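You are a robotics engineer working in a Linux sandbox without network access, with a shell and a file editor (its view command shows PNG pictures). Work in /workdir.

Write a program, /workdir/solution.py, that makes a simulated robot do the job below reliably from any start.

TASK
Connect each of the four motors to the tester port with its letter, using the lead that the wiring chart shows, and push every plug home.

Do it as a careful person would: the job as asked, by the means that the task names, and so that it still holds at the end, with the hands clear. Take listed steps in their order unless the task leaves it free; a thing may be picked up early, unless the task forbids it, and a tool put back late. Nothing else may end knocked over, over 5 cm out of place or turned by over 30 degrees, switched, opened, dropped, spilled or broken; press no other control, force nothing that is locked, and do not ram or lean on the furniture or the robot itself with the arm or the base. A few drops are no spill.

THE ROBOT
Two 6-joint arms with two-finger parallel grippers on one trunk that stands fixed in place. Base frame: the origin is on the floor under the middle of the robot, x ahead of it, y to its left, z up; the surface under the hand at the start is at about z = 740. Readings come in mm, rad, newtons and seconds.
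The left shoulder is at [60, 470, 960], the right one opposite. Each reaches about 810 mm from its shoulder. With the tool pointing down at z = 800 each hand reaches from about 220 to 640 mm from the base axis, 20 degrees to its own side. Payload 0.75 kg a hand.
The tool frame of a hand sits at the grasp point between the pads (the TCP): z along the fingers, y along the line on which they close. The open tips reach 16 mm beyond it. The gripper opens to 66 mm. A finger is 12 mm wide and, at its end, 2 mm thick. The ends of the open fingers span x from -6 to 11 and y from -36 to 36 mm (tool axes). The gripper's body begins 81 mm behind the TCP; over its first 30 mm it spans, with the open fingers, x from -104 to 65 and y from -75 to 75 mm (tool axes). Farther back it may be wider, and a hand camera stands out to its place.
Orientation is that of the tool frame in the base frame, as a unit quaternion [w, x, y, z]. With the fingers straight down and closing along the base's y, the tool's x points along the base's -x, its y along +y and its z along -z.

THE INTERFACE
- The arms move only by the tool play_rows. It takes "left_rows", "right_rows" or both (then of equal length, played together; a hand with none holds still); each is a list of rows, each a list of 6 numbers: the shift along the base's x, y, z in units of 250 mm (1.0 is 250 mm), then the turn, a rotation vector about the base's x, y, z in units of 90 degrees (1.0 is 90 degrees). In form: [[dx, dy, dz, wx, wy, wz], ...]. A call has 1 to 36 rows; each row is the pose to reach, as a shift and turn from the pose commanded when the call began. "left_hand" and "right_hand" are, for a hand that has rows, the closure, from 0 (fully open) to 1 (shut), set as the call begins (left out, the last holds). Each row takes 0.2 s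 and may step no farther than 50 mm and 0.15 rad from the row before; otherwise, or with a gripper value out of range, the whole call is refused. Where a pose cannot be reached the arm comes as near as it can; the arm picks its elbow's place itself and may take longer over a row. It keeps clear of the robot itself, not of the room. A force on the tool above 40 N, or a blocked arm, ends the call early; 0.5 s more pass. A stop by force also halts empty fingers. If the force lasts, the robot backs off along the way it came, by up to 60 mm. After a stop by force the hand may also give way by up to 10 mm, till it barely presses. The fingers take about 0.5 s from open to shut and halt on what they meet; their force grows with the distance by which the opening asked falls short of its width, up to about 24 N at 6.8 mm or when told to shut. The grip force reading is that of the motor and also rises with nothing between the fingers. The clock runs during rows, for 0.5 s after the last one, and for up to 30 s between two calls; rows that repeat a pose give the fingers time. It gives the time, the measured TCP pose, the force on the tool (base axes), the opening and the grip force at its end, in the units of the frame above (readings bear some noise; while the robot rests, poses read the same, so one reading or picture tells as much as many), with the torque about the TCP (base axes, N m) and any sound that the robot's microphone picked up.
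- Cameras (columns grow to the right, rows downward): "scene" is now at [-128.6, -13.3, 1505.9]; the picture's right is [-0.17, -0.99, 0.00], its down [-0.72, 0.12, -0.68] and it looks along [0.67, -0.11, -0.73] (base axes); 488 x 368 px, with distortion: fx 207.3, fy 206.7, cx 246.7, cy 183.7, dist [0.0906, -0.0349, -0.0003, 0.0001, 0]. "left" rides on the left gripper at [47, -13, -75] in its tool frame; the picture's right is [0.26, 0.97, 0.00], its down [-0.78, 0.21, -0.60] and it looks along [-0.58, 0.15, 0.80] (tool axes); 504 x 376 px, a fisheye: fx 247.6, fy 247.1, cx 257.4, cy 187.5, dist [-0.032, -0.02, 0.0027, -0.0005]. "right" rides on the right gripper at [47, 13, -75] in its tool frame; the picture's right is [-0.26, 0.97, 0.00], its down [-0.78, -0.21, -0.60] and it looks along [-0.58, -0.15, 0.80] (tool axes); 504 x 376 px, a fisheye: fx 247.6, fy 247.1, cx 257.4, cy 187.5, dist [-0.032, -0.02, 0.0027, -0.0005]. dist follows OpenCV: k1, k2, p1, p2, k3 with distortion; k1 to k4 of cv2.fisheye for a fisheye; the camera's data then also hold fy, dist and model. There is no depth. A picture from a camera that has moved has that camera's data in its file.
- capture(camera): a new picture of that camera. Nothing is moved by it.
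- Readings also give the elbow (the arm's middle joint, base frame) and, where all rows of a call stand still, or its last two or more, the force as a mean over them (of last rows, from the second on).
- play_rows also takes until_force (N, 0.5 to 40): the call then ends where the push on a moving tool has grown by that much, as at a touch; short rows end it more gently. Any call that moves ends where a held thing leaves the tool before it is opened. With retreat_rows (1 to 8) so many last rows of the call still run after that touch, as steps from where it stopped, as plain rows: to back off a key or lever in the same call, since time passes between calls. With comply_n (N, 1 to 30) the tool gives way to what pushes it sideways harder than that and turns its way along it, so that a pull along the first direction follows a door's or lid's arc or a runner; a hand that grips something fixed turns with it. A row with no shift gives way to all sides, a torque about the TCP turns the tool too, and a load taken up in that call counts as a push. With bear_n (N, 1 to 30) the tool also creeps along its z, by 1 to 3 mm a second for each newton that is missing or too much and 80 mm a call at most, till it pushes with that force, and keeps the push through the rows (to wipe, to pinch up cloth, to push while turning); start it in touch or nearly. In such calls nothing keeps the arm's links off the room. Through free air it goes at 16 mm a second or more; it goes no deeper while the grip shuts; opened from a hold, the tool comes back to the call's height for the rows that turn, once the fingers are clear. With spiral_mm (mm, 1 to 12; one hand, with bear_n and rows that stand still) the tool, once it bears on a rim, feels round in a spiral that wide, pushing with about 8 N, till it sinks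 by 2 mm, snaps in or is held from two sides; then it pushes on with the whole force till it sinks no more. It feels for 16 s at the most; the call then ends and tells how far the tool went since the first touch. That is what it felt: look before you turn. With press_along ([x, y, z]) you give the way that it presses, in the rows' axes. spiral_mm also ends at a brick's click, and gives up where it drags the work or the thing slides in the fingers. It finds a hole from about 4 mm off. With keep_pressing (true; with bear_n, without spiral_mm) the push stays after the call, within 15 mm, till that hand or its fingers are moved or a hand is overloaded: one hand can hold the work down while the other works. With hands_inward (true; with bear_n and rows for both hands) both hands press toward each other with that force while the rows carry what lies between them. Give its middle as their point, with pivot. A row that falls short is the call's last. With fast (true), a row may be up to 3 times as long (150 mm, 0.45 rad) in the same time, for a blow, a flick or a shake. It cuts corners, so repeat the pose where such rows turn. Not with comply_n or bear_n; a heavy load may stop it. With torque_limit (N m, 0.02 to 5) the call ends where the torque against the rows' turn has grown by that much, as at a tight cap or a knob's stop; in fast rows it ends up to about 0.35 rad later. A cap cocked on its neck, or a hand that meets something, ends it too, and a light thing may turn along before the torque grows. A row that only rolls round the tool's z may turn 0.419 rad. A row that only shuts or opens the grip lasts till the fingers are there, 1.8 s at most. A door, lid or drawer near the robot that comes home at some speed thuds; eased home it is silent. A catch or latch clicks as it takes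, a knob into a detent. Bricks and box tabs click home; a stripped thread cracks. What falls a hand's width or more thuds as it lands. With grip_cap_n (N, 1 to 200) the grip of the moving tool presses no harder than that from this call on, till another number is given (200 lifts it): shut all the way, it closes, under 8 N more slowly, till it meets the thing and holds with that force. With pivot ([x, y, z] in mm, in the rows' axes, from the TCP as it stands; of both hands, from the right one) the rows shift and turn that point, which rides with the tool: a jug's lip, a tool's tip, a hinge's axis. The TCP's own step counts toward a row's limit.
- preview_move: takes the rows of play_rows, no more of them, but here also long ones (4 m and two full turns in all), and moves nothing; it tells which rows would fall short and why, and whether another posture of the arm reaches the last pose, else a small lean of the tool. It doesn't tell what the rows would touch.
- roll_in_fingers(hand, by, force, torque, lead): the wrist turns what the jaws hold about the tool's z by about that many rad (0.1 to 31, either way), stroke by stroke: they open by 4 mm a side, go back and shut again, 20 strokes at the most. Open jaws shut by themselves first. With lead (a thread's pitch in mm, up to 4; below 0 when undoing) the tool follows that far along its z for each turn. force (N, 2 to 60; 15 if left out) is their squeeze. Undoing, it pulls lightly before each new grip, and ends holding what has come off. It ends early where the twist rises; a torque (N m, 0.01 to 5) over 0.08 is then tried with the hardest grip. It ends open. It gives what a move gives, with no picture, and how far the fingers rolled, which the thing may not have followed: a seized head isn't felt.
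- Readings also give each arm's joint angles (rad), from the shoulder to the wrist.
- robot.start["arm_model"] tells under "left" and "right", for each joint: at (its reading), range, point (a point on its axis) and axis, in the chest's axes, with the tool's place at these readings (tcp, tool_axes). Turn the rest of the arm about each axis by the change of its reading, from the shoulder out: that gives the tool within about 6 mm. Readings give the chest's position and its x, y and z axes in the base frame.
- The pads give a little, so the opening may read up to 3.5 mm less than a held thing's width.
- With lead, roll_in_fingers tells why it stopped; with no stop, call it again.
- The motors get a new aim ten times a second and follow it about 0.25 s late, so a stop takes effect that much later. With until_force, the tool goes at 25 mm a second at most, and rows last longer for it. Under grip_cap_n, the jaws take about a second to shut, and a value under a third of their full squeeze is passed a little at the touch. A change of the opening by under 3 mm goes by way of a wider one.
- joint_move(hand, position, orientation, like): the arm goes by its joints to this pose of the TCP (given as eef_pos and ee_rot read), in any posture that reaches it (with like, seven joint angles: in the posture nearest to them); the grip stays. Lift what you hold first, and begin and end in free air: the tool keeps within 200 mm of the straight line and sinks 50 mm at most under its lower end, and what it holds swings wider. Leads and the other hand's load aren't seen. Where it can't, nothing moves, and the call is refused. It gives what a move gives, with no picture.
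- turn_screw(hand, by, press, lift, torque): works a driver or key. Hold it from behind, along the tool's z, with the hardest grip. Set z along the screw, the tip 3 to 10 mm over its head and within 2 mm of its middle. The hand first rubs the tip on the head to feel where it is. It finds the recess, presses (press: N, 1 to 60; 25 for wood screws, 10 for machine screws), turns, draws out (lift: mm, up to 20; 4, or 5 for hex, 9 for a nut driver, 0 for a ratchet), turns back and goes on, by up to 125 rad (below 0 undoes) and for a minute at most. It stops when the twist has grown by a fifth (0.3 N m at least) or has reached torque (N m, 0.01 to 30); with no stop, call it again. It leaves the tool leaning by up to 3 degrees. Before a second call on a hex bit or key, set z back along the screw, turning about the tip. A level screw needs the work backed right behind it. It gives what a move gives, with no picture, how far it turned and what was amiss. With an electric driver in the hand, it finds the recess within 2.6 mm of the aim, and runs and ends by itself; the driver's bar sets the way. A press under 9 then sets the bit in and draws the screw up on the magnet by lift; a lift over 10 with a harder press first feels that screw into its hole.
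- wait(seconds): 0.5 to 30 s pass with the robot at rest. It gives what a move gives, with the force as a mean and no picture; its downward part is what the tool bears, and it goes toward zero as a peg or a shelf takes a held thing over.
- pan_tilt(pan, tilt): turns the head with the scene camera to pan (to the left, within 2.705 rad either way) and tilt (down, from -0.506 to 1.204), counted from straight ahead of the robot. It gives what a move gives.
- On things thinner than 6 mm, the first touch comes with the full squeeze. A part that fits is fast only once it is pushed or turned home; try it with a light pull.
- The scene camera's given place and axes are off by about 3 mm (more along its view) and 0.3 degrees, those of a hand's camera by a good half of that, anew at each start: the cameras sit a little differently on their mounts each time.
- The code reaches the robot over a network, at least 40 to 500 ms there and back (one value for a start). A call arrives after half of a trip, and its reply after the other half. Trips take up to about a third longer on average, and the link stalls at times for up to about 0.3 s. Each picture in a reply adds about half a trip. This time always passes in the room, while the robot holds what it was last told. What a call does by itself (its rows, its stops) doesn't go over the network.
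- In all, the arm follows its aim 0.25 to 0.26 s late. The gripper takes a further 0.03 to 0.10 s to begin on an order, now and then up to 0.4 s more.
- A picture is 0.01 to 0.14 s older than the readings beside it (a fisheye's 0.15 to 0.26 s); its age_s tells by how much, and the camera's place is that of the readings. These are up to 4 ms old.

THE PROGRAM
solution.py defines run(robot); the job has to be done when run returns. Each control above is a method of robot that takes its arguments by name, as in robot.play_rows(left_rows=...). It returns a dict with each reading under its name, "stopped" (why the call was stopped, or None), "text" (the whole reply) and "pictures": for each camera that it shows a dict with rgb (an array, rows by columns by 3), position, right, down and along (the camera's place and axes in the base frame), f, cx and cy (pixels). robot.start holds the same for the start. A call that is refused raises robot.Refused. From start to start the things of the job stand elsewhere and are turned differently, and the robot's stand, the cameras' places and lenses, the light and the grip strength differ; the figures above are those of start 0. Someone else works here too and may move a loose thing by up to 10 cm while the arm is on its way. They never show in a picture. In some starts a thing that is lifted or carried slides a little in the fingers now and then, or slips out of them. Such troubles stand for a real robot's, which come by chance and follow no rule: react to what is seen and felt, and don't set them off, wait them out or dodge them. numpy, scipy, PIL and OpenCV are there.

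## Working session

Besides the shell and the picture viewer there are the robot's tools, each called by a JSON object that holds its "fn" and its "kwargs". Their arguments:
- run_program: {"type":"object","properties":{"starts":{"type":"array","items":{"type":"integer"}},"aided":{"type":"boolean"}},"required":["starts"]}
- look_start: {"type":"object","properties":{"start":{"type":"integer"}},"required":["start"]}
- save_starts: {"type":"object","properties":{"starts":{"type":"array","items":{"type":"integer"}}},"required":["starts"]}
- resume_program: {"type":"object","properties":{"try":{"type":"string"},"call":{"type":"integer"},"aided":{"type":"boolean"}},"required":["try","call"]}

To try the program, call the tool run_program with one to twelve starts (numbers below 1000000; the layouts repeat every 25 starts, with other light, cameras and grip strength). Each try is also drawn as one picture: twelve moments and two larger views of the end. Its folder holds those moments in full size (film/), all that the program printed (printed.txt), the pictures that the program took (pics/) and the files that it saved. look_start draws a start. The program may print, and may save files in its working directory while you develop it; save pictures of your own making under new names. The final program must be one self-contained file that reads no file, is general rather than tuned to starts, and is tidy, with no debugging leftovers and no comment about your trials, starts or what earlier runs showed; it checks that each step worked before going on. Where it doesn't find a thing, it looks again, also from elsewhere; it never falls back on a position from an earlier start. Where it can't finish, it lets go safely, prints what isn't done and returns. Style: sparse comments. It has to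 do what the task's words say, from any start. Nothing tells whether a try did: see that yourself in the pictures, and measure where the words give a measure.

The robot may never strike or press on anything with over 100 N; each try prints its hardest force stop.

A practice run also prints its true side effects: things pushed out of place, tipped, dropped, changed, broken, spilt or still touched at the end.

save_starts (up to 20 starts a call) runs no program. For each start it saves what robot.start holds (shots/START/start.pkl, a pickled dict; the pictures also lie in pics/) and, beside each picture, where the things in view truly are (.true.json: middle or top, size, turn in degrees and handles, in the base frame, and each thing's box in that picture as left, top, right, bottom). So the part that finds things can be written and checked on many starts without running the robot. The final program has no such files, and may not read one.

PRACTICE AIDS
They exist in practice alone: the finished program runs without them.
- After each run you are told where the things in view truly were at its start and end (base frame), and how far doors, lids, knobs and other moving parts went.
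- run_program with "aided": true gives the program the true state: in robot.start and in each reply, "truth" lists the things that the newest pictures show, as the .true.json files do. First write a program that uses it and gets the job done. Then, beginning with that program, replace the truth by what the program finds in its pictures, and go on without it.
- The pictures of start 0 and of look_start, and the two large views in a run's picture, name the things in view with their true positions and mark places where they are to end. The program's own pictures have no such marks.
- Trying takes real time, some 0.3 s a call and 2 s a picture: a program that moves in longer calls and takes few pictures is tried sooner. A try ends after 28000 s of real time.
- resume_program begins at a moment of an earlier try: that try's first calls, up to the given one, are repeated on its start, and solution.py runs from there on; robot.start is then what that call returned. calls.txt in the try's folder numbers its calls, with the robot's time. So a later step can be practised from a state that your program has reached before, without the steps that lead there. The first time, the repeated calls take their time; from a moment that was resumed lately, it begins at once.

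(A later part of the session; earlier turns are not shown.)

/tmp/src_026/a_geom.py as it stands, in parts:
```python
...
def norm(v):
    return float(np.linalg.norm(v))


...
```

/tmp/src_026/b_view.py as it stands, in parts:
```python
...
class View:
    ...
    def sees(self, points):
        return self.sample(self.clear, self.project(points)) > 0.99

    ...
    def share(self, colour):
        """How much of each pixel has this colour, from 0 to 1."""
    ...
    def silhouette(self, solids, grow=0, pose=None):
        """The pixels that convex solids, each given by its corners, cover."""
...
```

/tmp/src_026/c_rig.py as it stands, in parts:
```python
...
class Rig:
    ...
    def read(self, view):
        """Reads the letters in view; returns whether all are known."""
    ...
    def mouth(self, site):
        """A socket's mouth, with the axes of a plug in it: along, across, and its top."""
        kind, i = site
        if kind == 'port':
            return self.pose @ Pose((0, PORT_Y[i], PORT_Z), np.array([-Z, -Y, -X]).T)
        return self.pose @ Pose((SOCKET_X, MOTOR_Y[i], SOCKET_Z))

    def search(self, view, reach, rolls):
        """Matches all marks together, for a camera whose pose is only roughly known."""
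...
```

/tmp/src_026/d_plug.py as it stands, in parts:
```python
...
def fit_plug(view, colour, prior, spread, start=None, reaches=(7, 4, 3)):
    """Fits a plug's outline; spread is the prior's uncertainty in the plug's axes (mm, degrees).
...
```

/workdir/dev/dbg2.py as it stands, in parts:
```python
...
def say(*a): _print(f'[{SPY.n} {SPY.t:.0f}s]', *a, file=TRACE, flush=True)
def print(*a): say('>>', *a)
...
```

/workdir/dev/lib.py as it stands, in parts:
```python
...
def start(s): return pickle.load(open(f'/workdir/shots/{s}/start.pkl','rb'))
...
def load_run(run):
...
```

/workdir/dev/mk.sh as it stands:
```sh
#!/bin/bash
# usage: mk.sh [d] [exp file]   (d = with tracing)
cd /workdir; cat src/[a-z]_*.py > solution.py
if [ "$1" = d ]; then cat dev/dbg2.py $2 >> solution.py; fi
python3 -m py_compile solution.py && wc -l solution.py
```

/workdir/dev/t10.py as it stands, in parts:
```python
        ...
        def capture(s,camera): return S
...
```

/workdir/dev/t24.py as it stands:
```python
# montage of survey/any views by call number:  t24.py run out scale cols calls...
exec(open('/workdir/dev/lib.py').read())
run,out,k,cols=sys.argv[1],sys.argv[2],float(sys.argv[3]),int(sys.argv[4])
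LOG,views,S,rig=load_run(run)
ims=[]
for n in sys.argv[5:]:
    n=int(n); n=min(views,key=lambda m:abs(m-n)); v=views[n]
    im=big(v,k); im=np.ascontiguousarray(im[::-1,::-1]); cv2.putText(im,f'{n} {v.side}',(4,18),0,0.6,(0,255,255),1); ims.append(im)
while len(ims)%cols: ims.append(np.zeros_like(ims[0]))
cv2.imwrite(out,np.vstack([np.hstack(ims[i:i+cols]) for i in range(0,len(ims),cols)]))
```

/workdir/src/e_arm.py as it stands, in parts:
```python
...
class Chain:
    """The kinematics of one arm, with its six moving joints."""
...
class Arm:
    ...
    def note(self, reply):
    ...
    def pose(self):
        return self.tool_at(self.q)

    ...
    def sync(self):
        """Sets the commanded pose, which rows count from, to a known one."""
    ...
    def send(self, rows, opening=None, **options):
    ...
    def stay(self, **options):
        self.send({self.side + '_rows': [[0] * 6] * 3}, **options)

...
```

View /tmp/c.png

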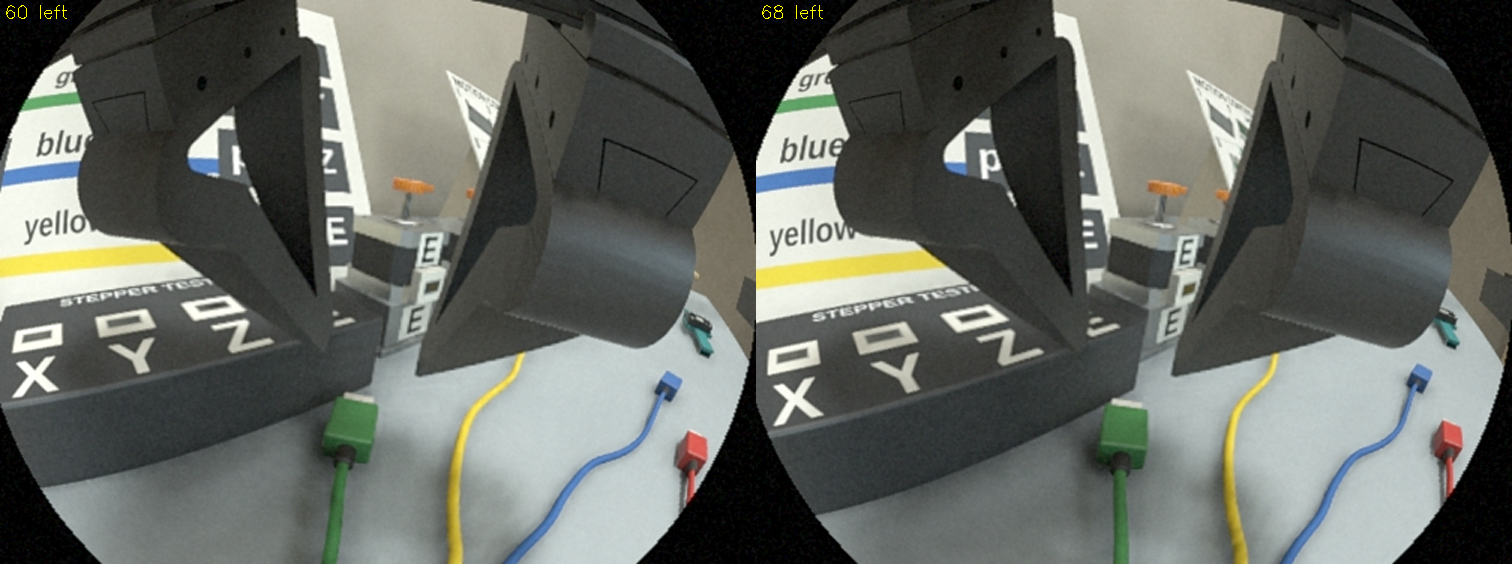

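```bash
cd /workdir; cat > dev/t32.py <<'E'
exec(open('/workdir/dev/lib.py').read())
run,side=sys.argv[1],sys.argv[2]
LOG,views,S,rig=load_run(run); print(rig.pose.p)
for n in range(int(sys.argv[3]),int(sys.argv[4])+1):
    name,kw,r=LOG[n]
    if side+'_eef_pos' in r: print(n,name,len(kw.get(side+'_rows',[])),r[side+'_eef_pos'],'F',r[side+'_contact_force'],'M',r[side+'_moment'],r[side+'_opening'],r[side+'_grasp_force'],np.array(r[side+'_joint angles'])[[0,1,3,4,5,6]])
    else: print(n,name)
E
python3 dev/t32.py 027_start1 left 67 81;python3 dev/t32.py 027_start1 left 91 98; python3 dev/t32.py 027_start7 right 246 254; awk -F'[][ ]' '$2>=242 && $2<=253' runs/027_start7/trace.txt | cut -c1-190
```

```text
[545.    91.25 740.  ]
67 play_rows 18 [470.1, 58.2, 799.5] F [-4.2, 3.9, 2.4] M [0.08, 0.06, -0.08] 25.8 0.0 [ 0.73  0.69  1.58  0.56  0.3  -0.94]
68 capture
69 play_rows 3 [476.9, 47.6, 772.1] F [-4.6, 4.1, 2.8] M [0.09, 0.1, -0.11] 25.8 0.1 [ 0.74  0.78  1.52  0.57  0.26 -0.91]
70 play_rows 5 [477.8, 45.6, 766.1] F [-16.0, 13.9, 16.4] M [0.06, -0.32, 0.36] 25.1 0.0 [ 0.74  0.8   1.51  0.64  0.24 -0.96]
71 play_rows 1 [471.1, 50.0, 759.0] F [2.6, -3.3, -2.2] M [-0.08, -0.09, 0.06] 25.8 0.2 [ 0.75  0.8   1.53  0.6   0.25 -0.95]
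72 play_rows 3 [475.4, 48.6, 756.4] F [-13.2, 13.7, 17.9] M [0.09, 0.18, -0.13] 25.5 0.1 [ 0.75  0.81  1.52  0.61  0.24 -0.96]
73 play_rows 3 [475.2, 45.9, 756.5] F [1.5, -0.2, 1.7] M [-0.1, -0.01, 0.12] 21.3 1.4 [ 0.75  0.81  1.51  0.63  0.24 -0.97]
74 play_rows 3 [474.4, 45.8, 756.7] F [-1.3, 0.0, 0.9] M [-0.11, -0.11, 0.18] 25.5 0.0 [ 0.75  0.81  1.51  0.62  0.24 -0.97]
75 joint_move 0 [474.3, 45.8, 756.7] F [-0.6, 0.1, 0.2] M [-0.1, -0.12, 0.13] 25.8 0.1 [ 0.75  0.81  1.51  0.61  0.24 -0.95]
76 play_rows 2 [475.1, 48.8, 771.7] F [5.3, -4.8, -5.5] M [-0.09, -0.07, 0.07] 26.2 0.1 [ 0.74  0.78  1.52  0.59  0.27 -0.93]
77 play_rows 4 [477.7, 47.2, 768.0] F [-14.1, 14.3, 17.6] M [0.09, -0.13, 0.15] 25.5 0.0 [ 0.74  0.79  1.52  0.62  0.25 -0.95]
78 play_rows 1 [473.6, 47.3, 767.9] F [4.7, -4.2, -3.5] M [-0.03, -0.06, 0.01] 26.2 0.0 [ 0.75  0.78  1.52  0.56  0.27 -0.9 ]
79 play_rows 4 [474.5, 47.2, 756.7] F [-7.1, 4.5, 6.1] M [0.09, 0.09, -0.08] 26.2 0.1 [ 0.75  0.81  1.51  0.62  0.24 -0.96]
80 play_rows 3 [473.1, 44.9, 756.6] F [-0.8, 0.0, -1.6] M [0.04, 0.07, -0.04] 20.9 3.5 [ 0.75  0.81  1.51  0.63  0.24 -0.96]
81 play_rows 3 [473.1, 44.6, 756.9] F [0.2, -0.9, -0.6] M [0.02, -0.09, -0.03] 25.8 0.1 [ 0.75  0.81  1.51  0.63  0.25 -0.97]
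[545.    91.25 740.  ]
91 play_rows 3 [474.6, 49.6, 771.8] F [-3.8, 2.8, 3.7] M [0.0, 0.1, -0.13] 25.8 0.2 [ 0.72  0.77  1.57  1.11  0.25 -1.52]
92 play_rows 4 [477.0, 47.1, 766.3] F [-10.2, 10.8, 14.4] M [-0.05, -0.02, 0.02] 25.5 0.1 [ 0.72  0.79  1.56  1.19  0.24 -1.59]
93 play_rows 1 [468.8, 49.8, 762.9] F [4.5, -3.4, -4.9] M [-0.12, 0.11, -0.05] 25.8 0.1 [ 0.73  0.78  1.59  1.17  0.23 -1.58]
94 play_rows 4 [472.3, 48.8, 755.1] F [-8.6, 6.7, 10.5] M [0.0, 0.12, 0.02] 26.2 0.7 [ 0.73  0.81  1.57  1.19  0.23 -1.6 ]
95 play_rows 3 [470.4, 46.1, 755.0] F [-1.0, 0.8, 2.1] M [-0.1, 0.24, -0.1] 16.0 28.2 [ 0.73  0.81  1.57  1.19  0.23 -1.59]
96 joint_move 0 [470.5, 46.1, 755.2] F [0.1, -0.5, -1.8] M [0.0, -0.02, -0.04] 16.0 28.3 [ 0.73  0.81  1.57  1.18  0.22 -1.57]
97 play_rows 4 [470.1, 45.1, 799.5] F [5.0, -4.4, -5.1] M [-0.02, -0.12, 0.12] 16.0 28.4 [ 0.73  0.71  1.58  0.9   0.27 -1.29]
98 play_rows 26 [497.5, 95.2, 846.7] F [0.9, 0.5, 2.1] M [-0.1, 0.04, -0.03] 16.0 27.8 [ 0.87  0.63  1.55 -0.97  0.61 -1.39]
[532.25 -59.5  740.  ]
246 play_rows 3 [365.7, -188.5, 772.6] F [-2.6, -3.8, 1.9] M [-0.15, -0.01, -0.01] 25.9 0.1 [ 0.97  0.78  1.52 -0.51  1.3   2.49]
247 play_rows 4 [366.9, -188.4, 760.0] F [-0.7, -2.1, 2.1] M [-0.1, 0.1, -0.07] 25.9 0.0 [ 0.97  0.8   1.52 -0.52  1.28  2.5 ]
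248 play_rows 3 [366.8, -188.3, 759.2] F [-3.5, -5.4, 4.3] M [0.09, 0.03, 0.03] 15.9 32.9 [ 0.97  0.81  1.51 -0.52  1.28  2.5 ]
249 play_rows 4 [364.4, -191.7, 801.4] F [3.4, 4.7, -3.7] M [0.07, -0.09, 0.09] 15.9 33.0 [ 0.97  0.7   1.54 -0.5   1.35  2.46]
250 play_rows 26 [438.4, -78.4, 849.2] F [-2.6, -2.3, 3.3] M [-0.02, 0.06, 0.13] 15.9 33.2 [0.79 0.47 1.87 1.08 0.03 1.87]
251 joint_move 0 [438.5, -78.4, 849.1] F [1.0, 1.1, -0.8] M [0.01, -0.1, -0.1] 15.9 32.9 [0.79 0.47 1.87 1.07 0.03 1.87]
252 joint_move 0 [438.5, -78.4, 849.2] F [-0.1, 0.6, -0.8] M [-0.02, -0.07, -0.11] 15.9 33.2 [0.79 0.47 1.87 1.07 0.03 1.87]
253 play_rows 26 [403.6, -69.0, 825.0] F [-2.6, -4.6, 1.0] M [0.13, 0.03, 0.02] 15.9 33.1 [ 1.    0.58  1.64 -0.64  0.64  1.7 ]
254 play_rows 4 [399.2, -64.4, 808.7] F [-1.2, -3.7, 1.1] M [0.08, 0.02, 0.04] 15.9 33.5 [ 1.07  0.65  1.63 -0.92  0.73  1.68]
[242 466s] STEP red  [363, -204, 746, -71] right (36, 0, 0) port X None
[245 479s]   fix right 2 [-0.5  1.1 -0.4  0.1  0.   0.2]
[245 479s]   fit 77 [-1.6  0.   0.8  0.6  1.1 -0.2] at [ 361.2 -203.1  746.8] [(505, 68, 779, 0, 91), (369, -204, 746, -74, 90)]
[245 479s]   crowding 0
[247 484s]   approach [0.8] [ 0.6  0.5 -0.3] F [-0.7 -2.1  2.1]
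[248 485s]   stay {'opening': 0} opening 15.9 moved [-0.1  0.1 -0.8]
[250 491s]   ! play_rows ["right hand out of reach, approached as far as the arm can: row 18 (row 18: the arm can't take that pose from this posture; short by 3.0 mm and 0.017 rad)"]
[251 492s] >> red lead: row 1 steps farther than a row can; nothing moved
```

```bash
cd /workdir; awk -F'[][ ]' '$2>=108 && $2<=162' runs/027_start7/trace.txt | grep -v ' fix ' | cut -c1-190; python3 dev/t24.py 027_start7 /tmp/c.png 1.3 3 111 119 122 135 143 156
```

```text
[108 210s] STEP yellow  [402, 59, 746, 60] right (36, 8, 0) port E None
[110 218s]   fit 69 [-1.2  0.   0.8 -1.3  0.5 -0.8] at [403.6  58.2 746.8] [(412, 58, 747, 54, 89), (505, -188, 779, 0, 88)]
[110 218s]   crowding 0
[118 229s]   approach [3.0, 2.3, 2.4, 0.7] [ 0.6 -0.5  0.7] F [-5.  -4.9  3.6]
[119 231s]   stay {'opening': 0} opening 15.9 moved [ 0.1  0.7 -0.1]
[122 238s]   fit 66 [-5.8 -0.7 -0.1  0.   3.7 -2.7] at [ 507.5 -110.9  829.4] [(516, -113, 830, -180, 5), (505, -188, 779, 0, 88)]
[122 238s] >> yellow lead: the plug has shifted too far in the fingers
[126 250s]   stay {'opening': 26} opening 25.9 moved [ 0.9  0.8 -0.7]
[131 259s]   bench yellow [(0.95, [422, -89, 746, 37])] [(429, -92, 749, 39, 84), (505, -188, 779, 0, 89)]
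[132 259s] STEP yellow  [422, -89, 746, 37] right (41, -8, 0) port E None
[134 270s]   fit 57 [ 1.7 -0.8 -1.4 -2.4 -1.4 -0.1] at [426.2 -90.1 744.6] [(429, -92, 749, 39, 84), (505, -188, 779, 0, 89)]
[134 270s]   crowding 0
[138 275s]   approach [2.4, 0.2] [-0.1  0.1  0.1] F [-2.2 -1.9  4.3]
[139 277s]   stay {'opening': 0} opening 15.9 moved [1.  1.6 0.8]
[143 286s]   fit 66 [-6.6 -0.1  4.8  0.4  4.4 -1.5] at [ 506.7 -113.5  834.7] [(515, -114, 834, -179, 6), (505, -188, 779, 1, 89)]
[143 286s] >> yellow lead: the plug has shifted too far in the fingers
[147 298s]   stay {'opening': 26} opening 25.9 moved [ 0.3  0.5 -0.1]
[153 307s]   bench yellow [(0.94, [420, -93, 746, 34])] [(426, -95, 750, 41, 82), (505, -188, 779, 1, 89)]
[154 307s] STEP yellow  [420, -93, 746, 34] right (36, -8, 0) port E None
[156 317s]   fit 53 [ 1.4 -1.7 -2.3 -1.6 -1.4 -0.3] at [423.5 -93.3 743.7] [(426, -95, 750, 41, 82), (505, -188, 779, 1, 89)]
[156 317s] >> yellow lead: it cannot be taken as it lies
[157 320s]   stay {'opening': 26} opening 25.9 moved [0.2 0.3 0. ]
[161 326s]   bench yellow [(0.95, [420, -91, 746, 38])] [(426, -95, 750, 41, 82), (505, -188, 779, 1, 89)]
[162 326s] STEP yellow  [420, -91, 746, 38] right (0, 0, 0) None [257, -31, 746, 123]
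```

View /tmp/c.png

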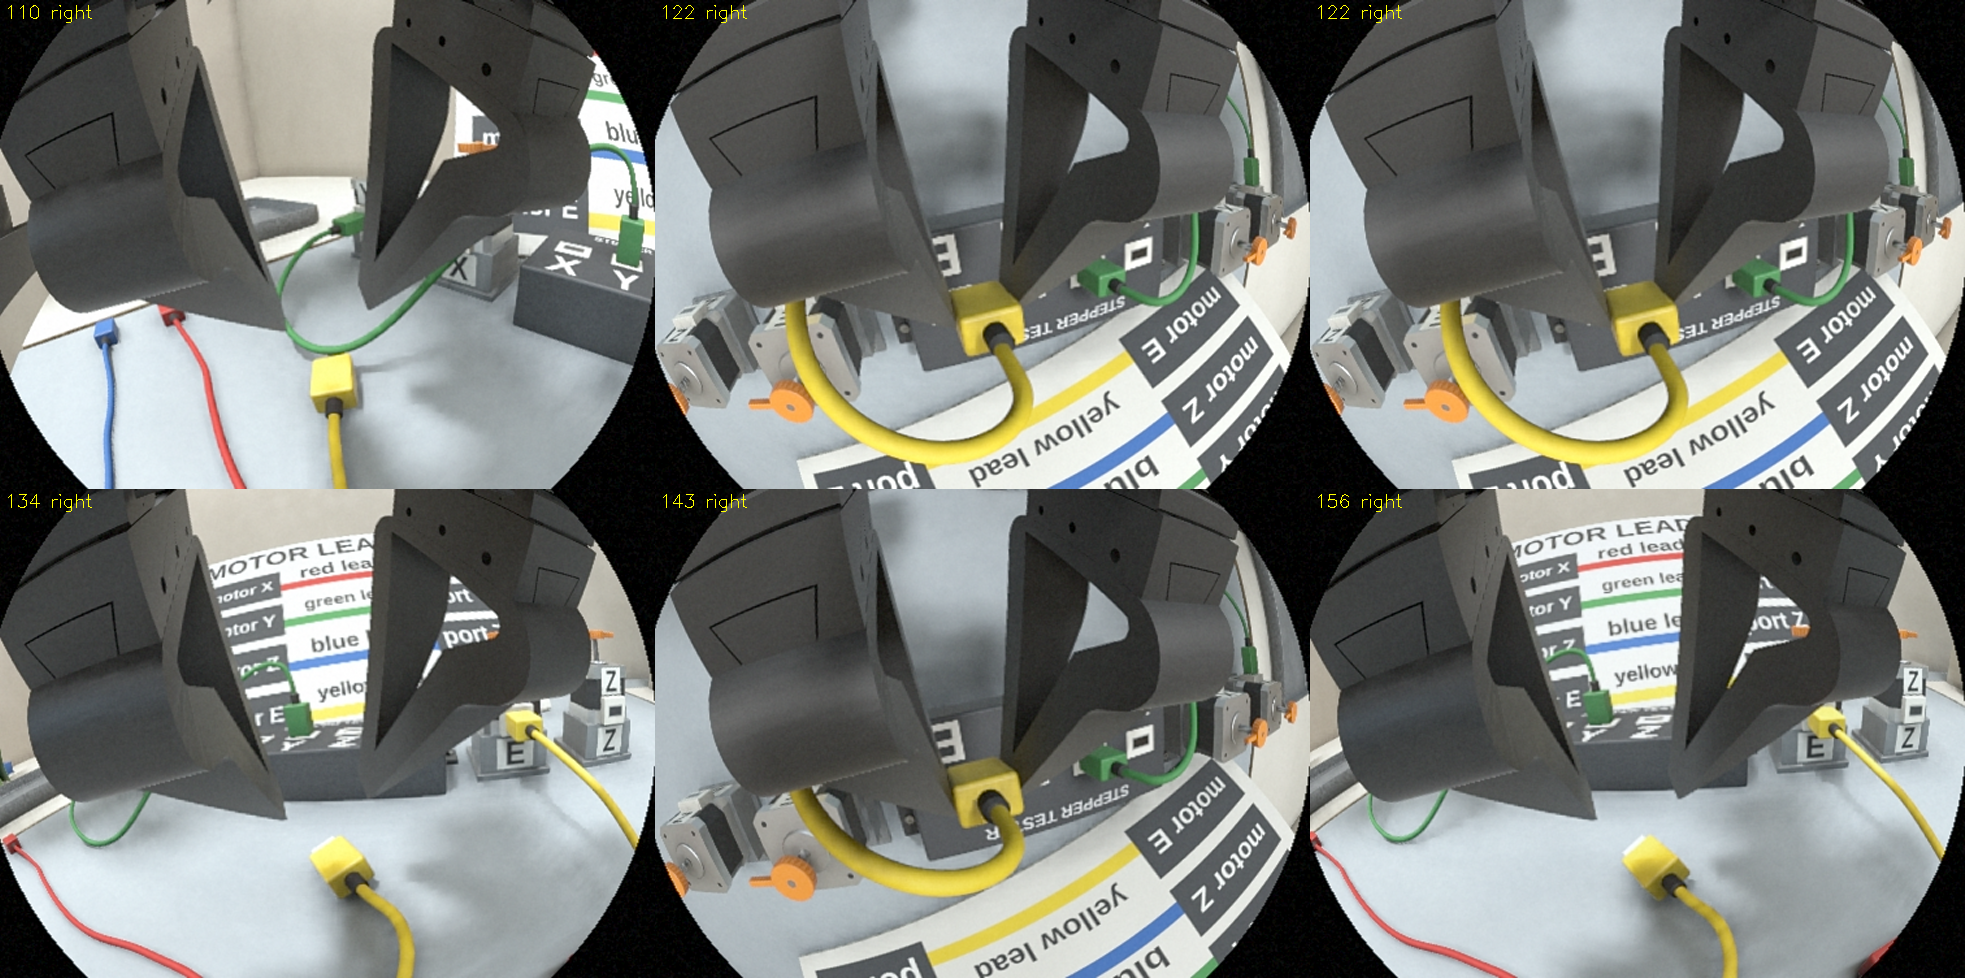

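```bash
cd /workdir; cat > dev/t33.py <<'E'
import re,sys,glob,numpy as np
np.set_printoptions(suppress=True,linewidth=170,precision=1)
rows=[]
for pat in sys.argv[1:]:
  for d in sorted(glob.glob(f'/workdir/runs/{pat}*')):
    st=None;g=False
    for l in open(d+'/trace.txt'):
        if 'STEP' in l: st=l.strip(); g=False; k=0
        elif "{'opening': 0}" in l: g=True
        elif g and re.search(r'\]   fit \d',l):
            v=np.array(re.search(r'fit \d+ \[(.*?)\]',l)[1].split(),float); kind='port' if 'port' in st else 'motor'
            if k==0: rows.append((kind=='port',*v))
            if np.abs(v[:3]).max()>2.5 or np.abs(v[3:]).max()>7: print(d[-10:],l.split(']')[0],k,kind,v,re.search(r'(left|right) \(.*?\)',st)[0])
            k+=1
R=np.array(rows)
for p in (0,1): print(p,(R[:,0]==p).sum(),np.median(R[R[:,0]==p,1:],0),np.percentile(np.abs(R[R[:,0]==p,1:]),80,axis=0))
E
python3 dev/t33.py 024 025 026 027; grep -h NOSE runs/02[34]*/trace.txt | head -8
```

```text
024_start0 [35 83s 0 motor [ 2.8 -2.6 -1.7 -1.3 -0.1 -1.7] right (35, 0, 0)
024_start0 [189 423s 4 motor [-2.1  0.2  1.7 -0.3 -7.1 -0.5] right (35, 0, 0)
024_start0 [216 475s 0 port [-3.5  0.4  1.8  0.1 -1.   2.2] left (36, 0, 0)
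024_start0 [256 549s 0 port [-2.7  0.3  1.9 -2.2  0.5  3.1] left (36, 8, 0)
024_start0 [538 1139s 0 port [ 3.3 -0.7  0.4 -0.8  6.4 -0.8] right (36, -8, 0)
024_start0 [552 1156s 2 port [-1.   0.1  1.6 -1.5 -8.2 -1.3] right (36, -8, 0)
024_start1 [257 668s 0 port [ 2.7 -1.3 -3.9 -2.   6.6  1.4] left (36, 0, 0)
024_start1 [271 684s 2 port [-0.1 -0.2  2.5  1.4 -9.4 -0.9] left (36, 0, 0)
024_start1 [606 1430s 0 port [-12.1  -1.3   3.   -2.8  -6.7   2.3] left (41, -8, 0)
024_start1 [653 1538s 2 port [ -1.    0.1   2.9   1.9 -14.    0.6] left (36, 0, 0)
024_start3 [438 919s 0 motor [-3.9  0.1  3.6  2.   7.3  0.3] left (35, 0, 0)
024_start3 [471 988s 0 port [-1.9  0.2  2.9 -0.6 -1.2  1.5] left (36, 0, 0)
024_start3 [495 1031s 0 port [-6.5  0.   3.   0.1  2.8  1.8] left (36, 0, 0)
024_start4 [307 631s 4 motor [ 1.3  0.5  1.3 -1.9 -7.7  2.7] right (35, -8, 0)
024_start4 [309 633s 5 motor [-1.9 -0.2 -1.   2.   8.3 -2.6] right (35, -8, 0)
024_start4 [319 660s 6 motor [ 1.3  0.5  1.4 -1.6 -8.3  2.9] right (35, -8, 0)
024_start4 [321 661s 7 motor [-1.1 -0.7 -1.7  0.9  8.6 -3.5] right (35, -8, 0)
024_start4 [405 849s 0 port [ 0.7  0.2  3.6 -0.6  1.4  1.8] left (36, 8, 0)
024_start5 [117 300s 0 motor [-3.6  0.2  2.   0.3 -0.7  2.7] left (35, 0, 0)
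024_start5 [164 410s 2 motor [-0.6 -0.1  0.8 -1.2 -7.9 -0.1] right (35, 0, 0)
024_start5 [194 496s 0 port [-4.5  0.3  1.6 -1.4 -1.8  2.2] left (41, 0, 0)
024_start5 [245 611s 0 port [-3.4  0.4  1.7 -0.1  2.4  2.3] left (36, 0, 0)
024_start6 [155 435s 0 motor [-2.8 -0.1  1.   0.6  0.6  0.7] left (35, 0, 0)
024_start6 [307 837s 0 port [-5.  -0.   0.4  0.7 -0.1  0.5] left (36, 0, 0)
024_start6 [640 1680s 0 motor [-3.6  0.1  1.   0.3  0.9  1.3] left (35, 0, 0)
024_start6 [666 1729s 0 port [ 2.7 -0.8  1.4  0.1 -5.8 -0.7] right (36, 0, 0)
024_start7 [332 816s 0 port [ 3.3 -0.2  1.4 -0.6 -0.8 -2.5] right (36, 0, 0)
024_start7 [584 1382s 0 port [-7.1 -0.2  1.4 -0.5  4.2 -2. ] right (36, 0, 0)
024_start7 [612 1449s 0 port [ -9.5   0.3   4.7  -1.   -2.1 -11.2] right (36, -8, 0)
024_start8 [107 265s 0 motor [ 2.  -0.6 -4.6 -3.3 -8.7 -2.3] right (35, 0, 0)
024_start8 [109 267s 1 motor [ -0.7  -0.   -0.2  -0.3 -17.9  -0.3] right (35, 0, 0)
024_start8 [119 288s 2 motor [-6.6  0.1  4.   1.5 18.9  3.4] right (35, 0, 0)
026_start0 [100 194s 0 port [-3.4  0.1 -2.5  0.1 -0.1  1.1] left (36, 0, 0)
026_start0 [219 396s 0 port [-0.6  0.3  2.9 -0.8 -0.6  1.4] left (36, 0, 0)
026_start0 [291 537s 0 port [-4.7 -0.7  1.5 -0.4 -1.  -3. ] right (36, 0, 0)
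026_start1 [64 124s 0 port [-3.2  1.8  1.3 -0.6 -1.1  1.2] left (36, 0, 0)
026_start1 [146 284s 0 motor [ 3.9 -0.4 -0.6 -2.  -0.6 -0.5] right (28, 0, 0)
026_start1 [193 367s 0 port [-2.8  0.6  2.4 -2.1 -1.   2. ] left (36, 0, 0)
026_start3 [136 280s 0 port [-6.8  0.   1.8 -2.1 -1.   2.8] left (41, 8, 0)
026_start3 [261 529s 0 port [-1.7 -0.2 -5.2  1.  -0.1 -1.1] left (36, 8, 0)
026_start3 [277 555s 2 port [-5.7  1.2 -3.1  2.5 30.9  4.5] left (36, 8, 0)
026_start4 [61 119s 0 port [-4.6  0.2 -0.1 -1.3 -1.   1.1] left (36, 0, 0)
026_start4 [130 230s 0 port [-5.1 -0.3 -3.5  0.3 -0.6  1.1] right (41, 0, 0)
026_start4 [194 327s 0 port [-3.8  0.2  1.9 -0.6 -1.7  2.1] left (36, 0, 0)
026_start6 [114 241s 0 motor [-1.2  0.5 -3.3  4.7  2.3  0.8] left (14, 0, -9)
026_start6 [156 326s 0 port [-3.9  0.  -0.5 -0.3  1.8  1.6] left (36, 0, 0)
026_start6 [219 450s 0 port [-3.1 -0.5 -2.8 -2.1 -1.2 -1.6] right (41, 0, 0)
026_start7 [149 268s 0 port [-4.4 -0.4 -1.8  0.8  0.3 -3.7] right (36, 0, 0)
026_start7 [246 442s 0 motor [ 3.8 -0.2  0.9 -0.2 -0.4 -1.3] right (35, 0, 0)
027_start1 [147 257s 2 motor [-2.5  0.1 -2.   1.1 11.4  1.1] right (20, 0, 9)
027_start1 [234 441s 0 motor [ 3.5  0.1 -3.9  1.3  0.9 -1. ] right (28, 0, 0)
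027_start1 [246 470s 2 motor [-4.4 -0.2 -1.2  2.3 10.2  0.3] right (28, 0, 0)
027_start1 [331 629s 0 port [-3.2  0.5  1.  -0.3 -2.9  1.7] left (36, 0, 0)
027_start7 [122 238s 0 port [-5.8 -0.7 -0.1  0.   3.7 -2.7] right (36, 8, 0)
027_start7 [143 286s 0 port [-6.6 -0.1  4.8  0.4  4.4 -1.5] right (41, -8, 0)
027_start7 [320 630s 0 motor [ 3.6 -0.4  0.1 -2.4 -0.4 -1.1] right (35, 0, 0)
027_start7 [350 678s 0 port [-2.7 -0.2  1.2  0.1 -1.8 -1.6] right (36, 0, 0)
0 64 [ 0.2  0.   0.6 -0.2 -0.3 -0.3] [2.1 0.5 1.7 1.6 1.7 1.8]
1 66 [-1.5 -0.1  0.9 -0.3 -0.6  0.2] [3.9 0.7 2.  1.3 2.9 2.3]
[82 194s]   NOSE motor right [ 7.3 -1.  -0.9]
[124 278s]   NOSE motor left [ 6.1 -0.1 -0.3]
[147 326s]   NOSE motor left [ 6.2 -1.5  0.1]
[194 433s]   NOSE motor right [ 8.9 -1.7 -0.1]
[229 493s]   NOSE port left [6.7 1.2 1.1]
[267 564s]   NOSE port left [ 6.8  1.3 -0.7]
[551 1156s]   NOSE port right [ 5.7 -0.5 -0.8]
[127 354s]   NOSE motor right [ 4.9  1.3 -0.1]
```

```bash
cd /workdir; cat > dev/t34.py <<'E'
exec(open('/workdir/dev/lib.py').read())
rows=[]
for run in sys.argv[1:]:
    LOG,views,S,rig=load_run(run)
    for n in sorted(S):
        for m in sorted(k for k in views if k<=n)[-2:]:
            v=views[m]
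            out=[]
            for site,c in S[n]['seated'].items():
                P=rig.mouth(site)@SEATED
                sil=v.silhouette([P(BODY)]); vis=(sil&v.clear).sum()/max(sil.sum(),1)
                if vis<0.6 or not v.sees(P.p[None])[0]: continue
                sh=v.share(c)[sil&v.clear].mean()
                pose,L=fit_plug(v,c,P,(4,.7,.7,2,2,2))
                d=(P.inv()@pose).p
                rows.append((site.kind=='port',norm(P.p-v.pose.p),vis,sh,L,*d))
                if abs(d[0])>1.8 or sh<0.5: print(run,m,v.side,site,c,np.array(rows[-1][1:]))
R=np.array(rows)
for p in (0,1):
    r=R[R[:,0]==p]; print(p,len(r)); print(np.percentile(r[:,1:],[5,25,50,75,95],axis=0))
E
python3 dev/t34.py 027_start1 027_start7 026_start0 026_start6 2>&1 | tail -50
```

```text
027_start7 106 left Site(kind='port', index=1) green [421.72   1.     0.76  60.    -5.21   0.3   -0.01]
027_start7 130 left Site(kind='port', index=1) green [436.05   1.     0.77  62.    -3.08   0.    -0.25]
027_start7 152 left Site(kind='port', index=1) green [426.76   1.     0.76  61.    -4.21   0.29  -0.01]
027_start7 160 left Site(kind='port', index=1) green [424.6    1.     0.73  57.    -4.7    0.34   0.04]
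027_start7 176 left Site(kind='port', index=1) green [423.51   1.     0.75  57.    -4.73   0.32   0.01]
027_start7 209 left Site(kind='port', index=1) green [442.46   1.     0.77  65.    -2.02  -0.68  -0.72]
027_start7 209 left Site(kind='port', index=3) yellow [492.61   1.     0.77  74.    -2.05   0.2    0.19]
027_start7 240 left Site(kind='port', index=1) green [437.74   1.     0.76  65.    -2.77  -0.82  -0.95]
027_start7 259 left Site(kind='port', index=1) green [441.76   1.     0.78  66.    -2.6   -0.87  -0.98]
027_start7 259 left Site(kind='port', index=3) yellow [491.07   1.     0.77  73.    -1.93   0.3    0.33]
027_start7 309 left Site(kind='port', index=1) green [448.29   0.61   0.62  44.    -3.52   0.15  -0.23]
027_start7 309 left Site(kind='port', index=3) yellow [497.19   1.     0.76  65.    -2.26   0.32   0.33]
026_start0 120 left Site(kind='port', index=1) green [423.05   1.     0.8   63.    -2.16   0.05   0.1 ]
026_start0 121 right Site(kind='motor', index=0) green [573.19   1.     0.43  63.    -1.16   0.42   0.37]
026_start0 121 right Site(kind='port', index=1) green [438.56   1.     0.61  65.    -3.08  -0.26  -0.05]
026_start0 152 right Site(kind='motor', index=0) green [572.88   1.     0.47  60.    -0.77   0.8    0.99]
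026_start0 152 right Site(kind='port', index=1) green [438.2    1.     0.68  70.    -2.4   -0.23  -0.25]
026_start0 176 right Site(kind='motor', index=0) green [582.68   1.     0.45  54.    -0.72   0.59   0.7 ]
026_start0 176 right Site(kind='port', index=1) green [453.82   1.     0.68  65.    -2.8   -0.09  -0.35]
026_start0 206 left Site(kind='port', index=1) green [437.17   0.71   0.7   43.    -2.37   0.48   0.19]
026_start0 207 right Site(kind='port', index=1) green [457.29   1.     0.69  65.    -2.92  -0.2   -0.27]
026_start0 207 right Site(kind='motor', index=1) red [521.86   1.     0.47  37.    -0.29   0.8    0.92]
026_start0 247 right Site(kind='port', index=1) green [457.96   1.     0.73  72.    -2.5   -0.24  -0.02]
026_start0 281 left Site(kind='motor', index=0) green [358.37   0.86   0.78  77.     2.82  -1.91   0.1 ]
026_start0 282 right Site(kind='motor', index=0) green [588.42   1.     0.5   52.    -0.31   0.64   0.77]
026_start0 282 right Site(kind='port', index=1) green [461.37   1.     0.69  68.    -2.94  -0.18  -0.18]
026_start0 282 right Site(kind='port', index=0) red [485.56   1.     0.76  65.    -3.31   0.13  -0.3 ]
026_start6 101 left Site(kind='port', index=1) green [415.68   1.     0.76  61.    -5.51   0.71   0.5 ]
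026_start6 129 left Site(kind='port', index=1) green [416.72   1.     0.75  60.    -3.94  -0.15  -0.23]
026_start6 130 right Site(kind='motor', index=1) red [512.26   1.     0.48  42.    -0.61  -0.25  -0.41]
026_start6 143 left Site(kind='port', index=1) green [419.14   1.     0.75  60.    -3.82  -0.17  -0.27]
026_start6 175 left Site(kind='port', index=1) green [416.23   1.     0.61  71.    -3.37   0.47   0.09]
026_start6 175 left Site(kind='port', index=0) red [394.7    1.     0.73  45.    -4.91   1.1    0.66]
026_start6 176 right Site(kind='port', index=0) red [462.4    1.     0.75  69.     3.41  -0.     0.34]
026_start6 204 left Site(kind='port', index=1) green [421.8    1.     0.63  67.    -3.17   0.49   0.08]
026_start6 204 left Site(kind='port', index=0) red [400.49   1.     0.73  45.    -4.7    0.99   0.56]
026_start6 237 left Site(kind='port', index=3) yellow [490.79   0.78   0.77  65.    -3.87   0.31   0.28]
026_start6 272 right Site(kind='motor', index=3) blue [357.11   0.7    0.82  62.     1.81   1.27  -0.05]
0 120
[[327.3    0.86   0.5   44.    -0.72  -1.4   -0.79]
 [354.96   1.     0.63  59.    -0.06  -0.82  -0.21]
 [523.85   1.     0.75  71.5    0.45  -0.25   0.  ]
 [570.79   1.     0.83  76.     0.76   0.34   0.51]
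 [598.5    1.     0.88  79.     1.33   0.96   1.03]]
1 81
[[402.59   0.78   0.62  44.    -4.7   -0.5   -0.47]
 [423.1    1.     0.69  60.    -2.77  -0.23  -0.18]
 [443.12   1.     0.75  67.    -1.35  -0.04   0.03]
 [466.25   1.     0.78  73.    -0.59   0.28   0.25]
 [491.07   1.     0.86  74.     1.06   0.71   0.56]]
```

```bash
cd /workdir; grep -n snap runs/027_start7/trace.txt | head -2 | cut -c1-120; cat > dev/x3.py <<'E'
def _run(robot):
    side = 'left' if robot.start['left_opening'] < 20 else 'right'
    A = Arm.__new__(Arm); A.robot, A.side = robot, side; A.chain = Chain(pickle.load(open('/workdir/shots/7/start.pkl', 'rb')), side); A.note(robot.start); A.error = np.zeros(15); p0 = A.read
    A.commanded = None
    axis = X if p0.R[2, 0] < 0 else -Z
    def show(tag):
        robot.capture(camera=side); say(tag, A.read.p - p0.p, A.force, A.opening, [(t['centre'], t['yaw'], t['tilt']) for t in robot.truth if t['name'] == 'green motor plug'])
    show('start')
    A.sync()
    for i in range(12):
        A.send({side + '_rows': [[*(-axis * 1.0 / 250), 0, 0, 0]] * 2}); show(i)
        if 'pop' in A.reply.get('heard', ''): break
    A.stay(opening=26); show('open')
    A.stay(opening=0); show('shut')
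    A.stay(bear_n=15, spiral_mm=2, press_along=axis.tolist()); show('pushed')
    A.stay(opening=26); show('open')
    A.stay(opening=0); show('shut')
    A.stay(bear_n=15, spiral_mm=2, press_along=axis.tolist()); show('pushed again')
E
dev/mk.sh d dev/x3.py
```

```text
28:[43 92s]   ! play_rows ['the left tool went since the first touch: [6.6, 0.8, -0.1]', 'heard: snap', 'stopped in row 
48:[66 137s]   ! play_rows ['the right tool went since the first touch: [-1.5, -1.8, -7.7]', 'heard: snap', 'stopped in 
1632 solution.py
```

{"fn": "resume_program", "kwargs": {"try": "027_start7", "call": 43, "aided": true}}

```text
start 7: the program ran to its end; ended at 148 s after 38 calls; force stops 0; side effects: wr green plug motor is still touched; picture: runs/028_start7/film.png
truly, at the start (base frame, mm): blue motor lead middle [305.0, 2.0, 743.0]; blue motor plug middle [308.0, 194.0, 746.0], turned -1.0 degrees; blue motor plug middle [301.0, -190.0, 746.0], turned 179.0 degrees; red motor lead middle [366.0, 0.0, 743.0]; red motor plug middle [362.0, 193.0, 746.0], turned 1.0 degrees; red motor plug middle [370.0, -191.0, 746.0], turned -179.0 degrees; yellow motor lead middle [404.0, -110.0, 743.0]; yellow motor plug middle [408.0, 82.0, 746.0], turned -1.0 degrees; yellow motor plug middle [400.0, -302.0, 746.0], turned 179.0 degrees; green motor lead middle [475.0, -26.0, 743.0]; green motor plug middle [443.0, 163.0, 746.0], turned 10.0 degrees; green motor plug middle [507.0, -216.0, 746.0], turned -170.0 degrees; control board middle [455.0, -485.0, 750.0], turned -93.0 degrees; fan bridge middle [305.0, -520.0, 750.0], turned -87.0 degrees; wiring chart middle [721.0, -60.0, 873.0], turned -74.0 degrees
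truly, at the end (base frame, mm): blue motor lead middle [305.0, 2.0, 743.0]; blue motor plug middle [308.0, 194.0, 746.0], turned -1.0 degrees; blue motor plug middle [301.0, -190.0, 746.0], turned 179.0 degrees; red motor lead middle [366.0, 0.0, 743.0]; red motor plug middle [362.0, 193.0, 746.0], turned 1.0 degrees; red motor plug middle [370.0, -191.0, 746.0], turned -179.0 degrees; yellow motor lead middle [404.0, -110.0, 743.0]; yellow motor plug middle [408.0, 82.0, 746.0], turned -1.0 degrees; yellow motor plug middle [400.0, -302.0, 746.0], turned 179.0 degrees; green motor lead middle [391.0, 71.0, 755.0]; green motor plug middle [505.0, 150.0, 779.0], turned -91.0 degrees; green motor plug middle [456.0, -56.0, 746.0], turned -116.0 degrees; towel tray middle [440.0, 405.0, 752.0], turned -90.0 degrees; wiring chart middle [721.0, -60.0, 873.0], turned -74.0 degrees; control board middle [455.0, -485.0, 750.0], turned -93.0 degrees; fan bridge middle [305.0, -520.0, 750.0], turned -87.0 degrees
```

{"fn": "resume_program", "kwargs": {"try": "027_start7", "call": 66, "aided": true}}

```text
start 7: the program ran to its end; ended at 193 s after 38 calls; force stops 0; side effects: wr green plug port is still touched; picture: runs/029_start7/film.png
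truly, at the start (base frame, mm): blue motor lead middle [305.0, 2.0, 743.0]; blue motor plug middle [308.0, 194.0, 746.0], turned -1.0 degrees; blue motor plug middle [301.0, -190.0, 746.0], turned 179.0 degrees; red motor lead middle [366.0, 0.0, 743.0]; red motor plug middle [362.0, 193.0, 746.0], turned 1.0 degrees; red motor plug middle [370.0, -191.0, 746.0], turned -179.0 degrees; yellow motor lead middle [404.0, -110.0, 743.0]; yellow motor plug middle [408.0, 82.0, 746.0], turned -1.0 degrees; yellow motor plug middle [400.0, -302.0, 746.0], turned 179.0 degrees; green motor lead middle [475.0, -26.0, 743.0]; green motor plug middle [443.0, 163.0, 746.0], turned 10.0 degrees; green motor plug middle [507.0, -216.0, 746.0], turned -170.0 degrees; control board middle [455.0, -485.0, 750.0], turned -93.0 degrees; fan bridge middle [305.0, -520.0, 750.0], turned -87.0 degrees; wiring chart middle [721.0, -60.0, 873.0], turned -74.0 degrees
truly, at the end (base frame, mm): blue motor lead middle [305.0, 2.0, 743.0]; blue motor plug middle [308.0, 194.0, 746.0], turned -1.0 degrees; blue motor plug middle [301.0, -190.0, 746.0], turned 179.0 degrees; red motor lead middle [366.0, 0.0, 743.0]; red motor plug middle [362.0, 193.0, 746.0], turned 1.0 degrees; red motor plug middle [370.0, -191.0, 746.0], turned -179.0 degrees; yellow motor lead middle [404.0, -110.0, 743.0]; yellow motor plug middle [408.0, 82.0, 746.0], turned -1.0 degrees; green motor lead middle [470.0, 56.0, 788.0]; green motor plug middle [505.0, 150.0, 779.0], turned -90.0 degrees; green motor plug middle [540.0, -41.0, 784.0], turned 85.0 degrees; wiring chart middle [721.0, -60.0, 873.0], turned -74.0 degrees; towel tray middle [440.0, 405.0, 752.0], turned -90.0 degrees
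```

```bash
cd /workdir; cut -c1-200 runs/028_start7/trace.txt; cut -c1-200 runs/029_start7/trace.txt
```

```text
[1 0s] start [0. 0. 0.] [-1.2  1.1  5.7] 15.9 [([505.0, 150.0, 778.0], -90.0, 93), ([457.0, -54.0, 746.0], -117.0, 89)]
[4 94s] 0 [-0.2  0.   0. ] [ 2.3 -2.1 -0.5] 15.9 [([505.0, 150.0, 778.0], -90.0, 93), ([457.0, -54.0, 746.0], -117.0, 89)]
[6 95s] 1 [-0.3  0.1  0.1] [ 1.9 -2.2  0.1] 15.9 [([505.0, 150.0, 778.0], -90.0, 93), ([457.0, -54.0, 746.0], -117.0, 89)]
[8 96s] 2 [-0.3  0.1  0. ] [ 5.8 -4.7 -1.1] 15.9 [([505.0, 150.0, 778.0], -90.0, 94), ([457.0, -54.0, 746.0], -117.0, 89)]
[10 98s] 3 [-0.4  0.1  0. ] [ 5.7 -3.3 -1.7] 15.9 [([505.0, 150.0, 778.0], -90.0, 94), ([457.0, -54.0, 746.0], -117.0, 89)]
[12 99s] 4 [-0.4  0.2  0. ] [ 7.4 -4.5 -0.6] 15.9 [([505.0, 150.0, 778.0], -90.0, 94), ([457.0, -54.0, 746.0], -117.0, 89)]
[14 100s] 5 [-0.5  0.4  0. ] [ 9.  -6.3 -2.9] 15.9 [([505.0, 150.0, 778.0], -90.0, 94), ([457.0, -54.0, 746.0], -117.0, 89)]
[16 101s] 6 [-0.5  0.7  0. ] [11.2 -7.3 -3.4] 15.9 [([505.0, 150.0, 778.0], -90.0, 94), ([457.0, -54.0, 746.0], -117.0, 89)]
[18 102s] 7 [-0.9  1.  -0.1] [12.1 -7.7 -4.2] 15.9 [([504.0, 150.0, 778.0], -90.0, 94), ([457.0, -54.0, 746.0], -117.0, 89)]
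[20 103s] 8 [-1.1  1.   0. ] [12.1 -8.2 -3.2] 15.9 [([504.0, 150.0, 778.0], -90.0, 94), ([457.0, -54.0, 746.0], -117.0, 89)]
[22 104s] 9 [-1.6  1.3 -0.1] [13.9 -8.4 -5.9] 15.9 [([503.0, 150.0, 778.0], -90.0, 94), ([457.0, -54.0, 746.0], -117.0, 89)]
[24 106s] 10 [-2.1  1.4 -0.1] [14.5 -9.6 -6.2] 15.9 [([503.0, 151.0, 778.0], -91.0, 94), ([457.0, -54.0, 746.0], -117.0, 89)]
[26 107s] 11 [-3.7  1.2 -0.4] [14.1 -9.8 -6.3] 15.9 [([502.0, 151.0, 778.0], -91.0, 94), ([457.0, -54.0, 746.0], -117.0, 89)]
[27 108s]   stay {'opening': 26} opening 25.9 moved [-7.  -1.6 -2.3]
[28 108s] open [-10.7  -0.4  -2.7] [ 4.2 -3.5 -3.4] 25.9 [([501.0, 150.0, 778.0], -90.0, 94), ([457.0, -54.0, 746.0], -117.0, 89)]
[29 110s]   stay {'opening': 0} opening 15.9 moved [-0.2  0.3  0.1]
[30 110s] shut [-10.9  -0.1  -2.6] [ 4.5 -2.9  0.2] 15.9 [([502.0, 150.0, 778.0], -88.0, 94), ([456.0, -54.0, 746.0], -117.0, 89)]
[31 127s]   ! play_rows ['the left tool went since the first touch: [5.6, -0.1, 0.0]']
[31 127s]   stay {'bear_n': 15, 'spiral_mm': 2} opening 15.9 moved [ 6.7 -0.8  0.7]
[32 127s] pushed [-4.2 -0.9 -1.9] [-13.3   6.5   6.5] 15.9 [([505.0, 149.0, 779.0], -90.0, 91), ([456.0, -55.0, 746.0], -116.0, 89)]
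[33 129s]   stay {'opening': 26} opening 25.9 moved [11.3  3.8  3. ]
[34 129s] open [7.1 2.9 1.1] [ 1.1 -0.8 -2.8] 25.9 [([505.0, 150.0, 779.0], -90.0, 90), ([456.0, -55.0, 746.0], -116.0, 89)]
[35 130s]   stay {'opening': 0} opening 15.9 moved [-0.9 -2.4  0.6]
[36 130s] shut [6.2 0.5 1.7] [ 1.5 -2.3 -0.1] 15.9 [([505.0, 150.0, 779.0], -91.0, 90), ([456.0, -55.0, 746.0], -116.0, 89)]
[37 148s]   ! play_rows ['the left tool went since the first touch: [0.9, -0.4, -0.1]']
[37 148s]   stay {'bear_n': 15, 'spiral_mm': 2} opening 15.9 moved [ 1.7 -1.5 -0.2]
[38 148s] pushed again [ 7.9 -1.   1.5] [-17.9   4.4   4.3] 15.9 [([505.0, 150.0, 779.0], -91.0, 89), ([456.0, -56.0, 746.0], -116.0, 89)]
[38 148s] END cpu 0
[1 0s] start [0. 0. 0.] [-3.2 -2.9  2.2] 15.9 [([505.0, 150.0, 778.0], -90.0, 93), ([540.0, -41.0, 784.0], 88.0, 2)]
[4 139s] 0 [0.  0.  0.2] [ 0.1  1.4 -1.4] 15.9 [([505.0, 150.0, 778.0], -90.0, 93), ([540.0, -41.0, 784.0], 88.0, 2)]
[6 140s] 1 [ 0.  -0.1  0.2] [ 1.9  1.7 -3. ] 15.9 [([505.0, 150.0, 778.0], -90.0, 93), ([540.0, -41.0, 784.0], 88.0, 2)]
[8 141s] 2 [ 0.  -0.1  0.2] [ 4.2  6.3 -4.1] 15.9 [([505.0, 150.0, 778.0], -90.0, 93), ([540.0, -41.0, 784.0], 88.0, 2)]
[10 142s] 3 [-0.1 -0.1  0.2] [ 5.2  6.8 -4.9] 15.9 [([505.0, 150.0, 778.0], -90.0, 93), ([540.0, -41.0, 784.0], 88.0, 2)]
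[12 143s] 4 [-0.1 -0.1  0.3] [ 4.5  4.9 -4.8] 15.9 [([505.0, 150.0, 778.0], -90.0, 93), ([540.0, -41.0, 784.0], 88.0, 2)]
[14 145s] 5 [-0.1 -0.2  0.3] [ 5.7  5.2 -5.8] 15.9 [([505.0, 150.0, 778.0], -90.0, 93), ([540.0, -41.0, 784.0], 88.0, 2)]
[16 146s] 6 [-0.1 -0.2  0.3] [ 5.   6.3 -6.8] 15.9 [([505.0, 150.0, 778.0], -90.0, 93), ([540.0, -41.0, 784.0], 88.0, 2)]
[18 147s] 7 [-0.1 -0.2  0.4] [ 7.7  7.9 -8.8] 15.9 [([505.0, 150.0, 778.0], -90.0, 93), ([540.0, -41.0, 784.0], 88.0, 2)]
[20 148s] 8 [-0.1 -0.3  0.4] [ 7.9  7.9 -8.4] 15.9 [([505.0, 150.0, 778.0], -90.0, 93), ([540.0, -41.0, 784.0], 88.0, 2)]
[22 149s] 9 [-0.1 -0.3  0.5] [ 7.2  7.6 -8.5] 15.9 [([505.0, 150.0, 778.0], -90.0, 93), ([540.0, -41.0, 784.0], 88.0, 1)]
[24 150s] 10 [-0.1 -0.4  0.5] [ 7.8  6.9 -8.7] 15.9 [([505.0, 150.0, 778.0], -90.0, 93), ([540.0, -41.0, 784.0], 88.0, 1)]
[26 151s] 11 [-0.3 -0.2  0.6] [ 9.8  9.8 -9.9] 15.9 [([505.0, 150.0, 778.0], -90.0, 93), ([540.0, -41.0, 784.0], 88.0, 1)]
[27 153s]   stay {'opening': 26} opening 25.9 moved [ 0.5 -0.9  2.3]
[28 153s] open [ 0.2 -1.1  2.9] [ 5.1  7.1 -4.3] 25.9 [([505.0, 150.0, 778.0], -90.0, 93), ([540.0, -41.0, 784.0], 88.0, 1)]
[29 154s]   stay {'opening': 0} opening 15.9 moved [-0.3  0.3  0.5]
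[30 154s] shut [-0.1 -0.8  3.4] [ 4.5  3.3 -0.2] 15.9 [([505.0, 150.0, 778.0], -90.0, 93), ([540.0, -41.0, 784.0], 89.0, 2)]
[31 173s]   ! play_rows ['the right tool went since the first touch: [0.9, 0.5, -1.2]']
[31 173s]   stay {'bear_n': 15, 'spiral_mm': 2} opening 15.9 moved [ 1.3  1.4 -1.6]
[32 173s] pushed [1.2 0.6 1.8] [-1.1 -4.1  7.8] 15.9 [([505.0, 150.0, 778.0], -90.0, 92), ([540.0, -41.0, 784.0], 87.0, 1)]
[33 174s]   stay {'opening': 26} opening 25.9 moved [-4.7  0.1 -8.9]
[34 174s] open [-3.5  0.7 -7.1] [-1.1 -2.9  4.1] 25.9 [([505.0, 150.0, 778.0], -90.0, 92), ([540.0, -41.0, 784.0], 87.0, 0)]
[35 176s]   stay {'opening': 0} opening 15.9 moved [-0.  0.  0.]
[36 176s] shut [-3.5  0.7 -7.1] [ 1.2 -1.7  2.3] 15.9 [([505.0, 150.0, 778.0], -90.0, 92), ([540.0, -41.0, 784.0], 87.0, 0)]
[37 193s]   ! play_rows ['the right tool went since the first touch: [-0.1, 0.9, -0.5]']
[37 193s]   stay {'bear_n': 15, 'spiral_mm': 2} opening 15.9 moved [-0.1  1.  -0.6]
[38 193s] pushed again [-3.6  1.7 -7.7] [ -7.9 -10.7  13. ] 15.9 [([505.0, 150.0, 779.0], -90.0, 92), ([540.0, -41.0, 784.0], 85.0, 1)]
[38 193s] END cpu 0
```

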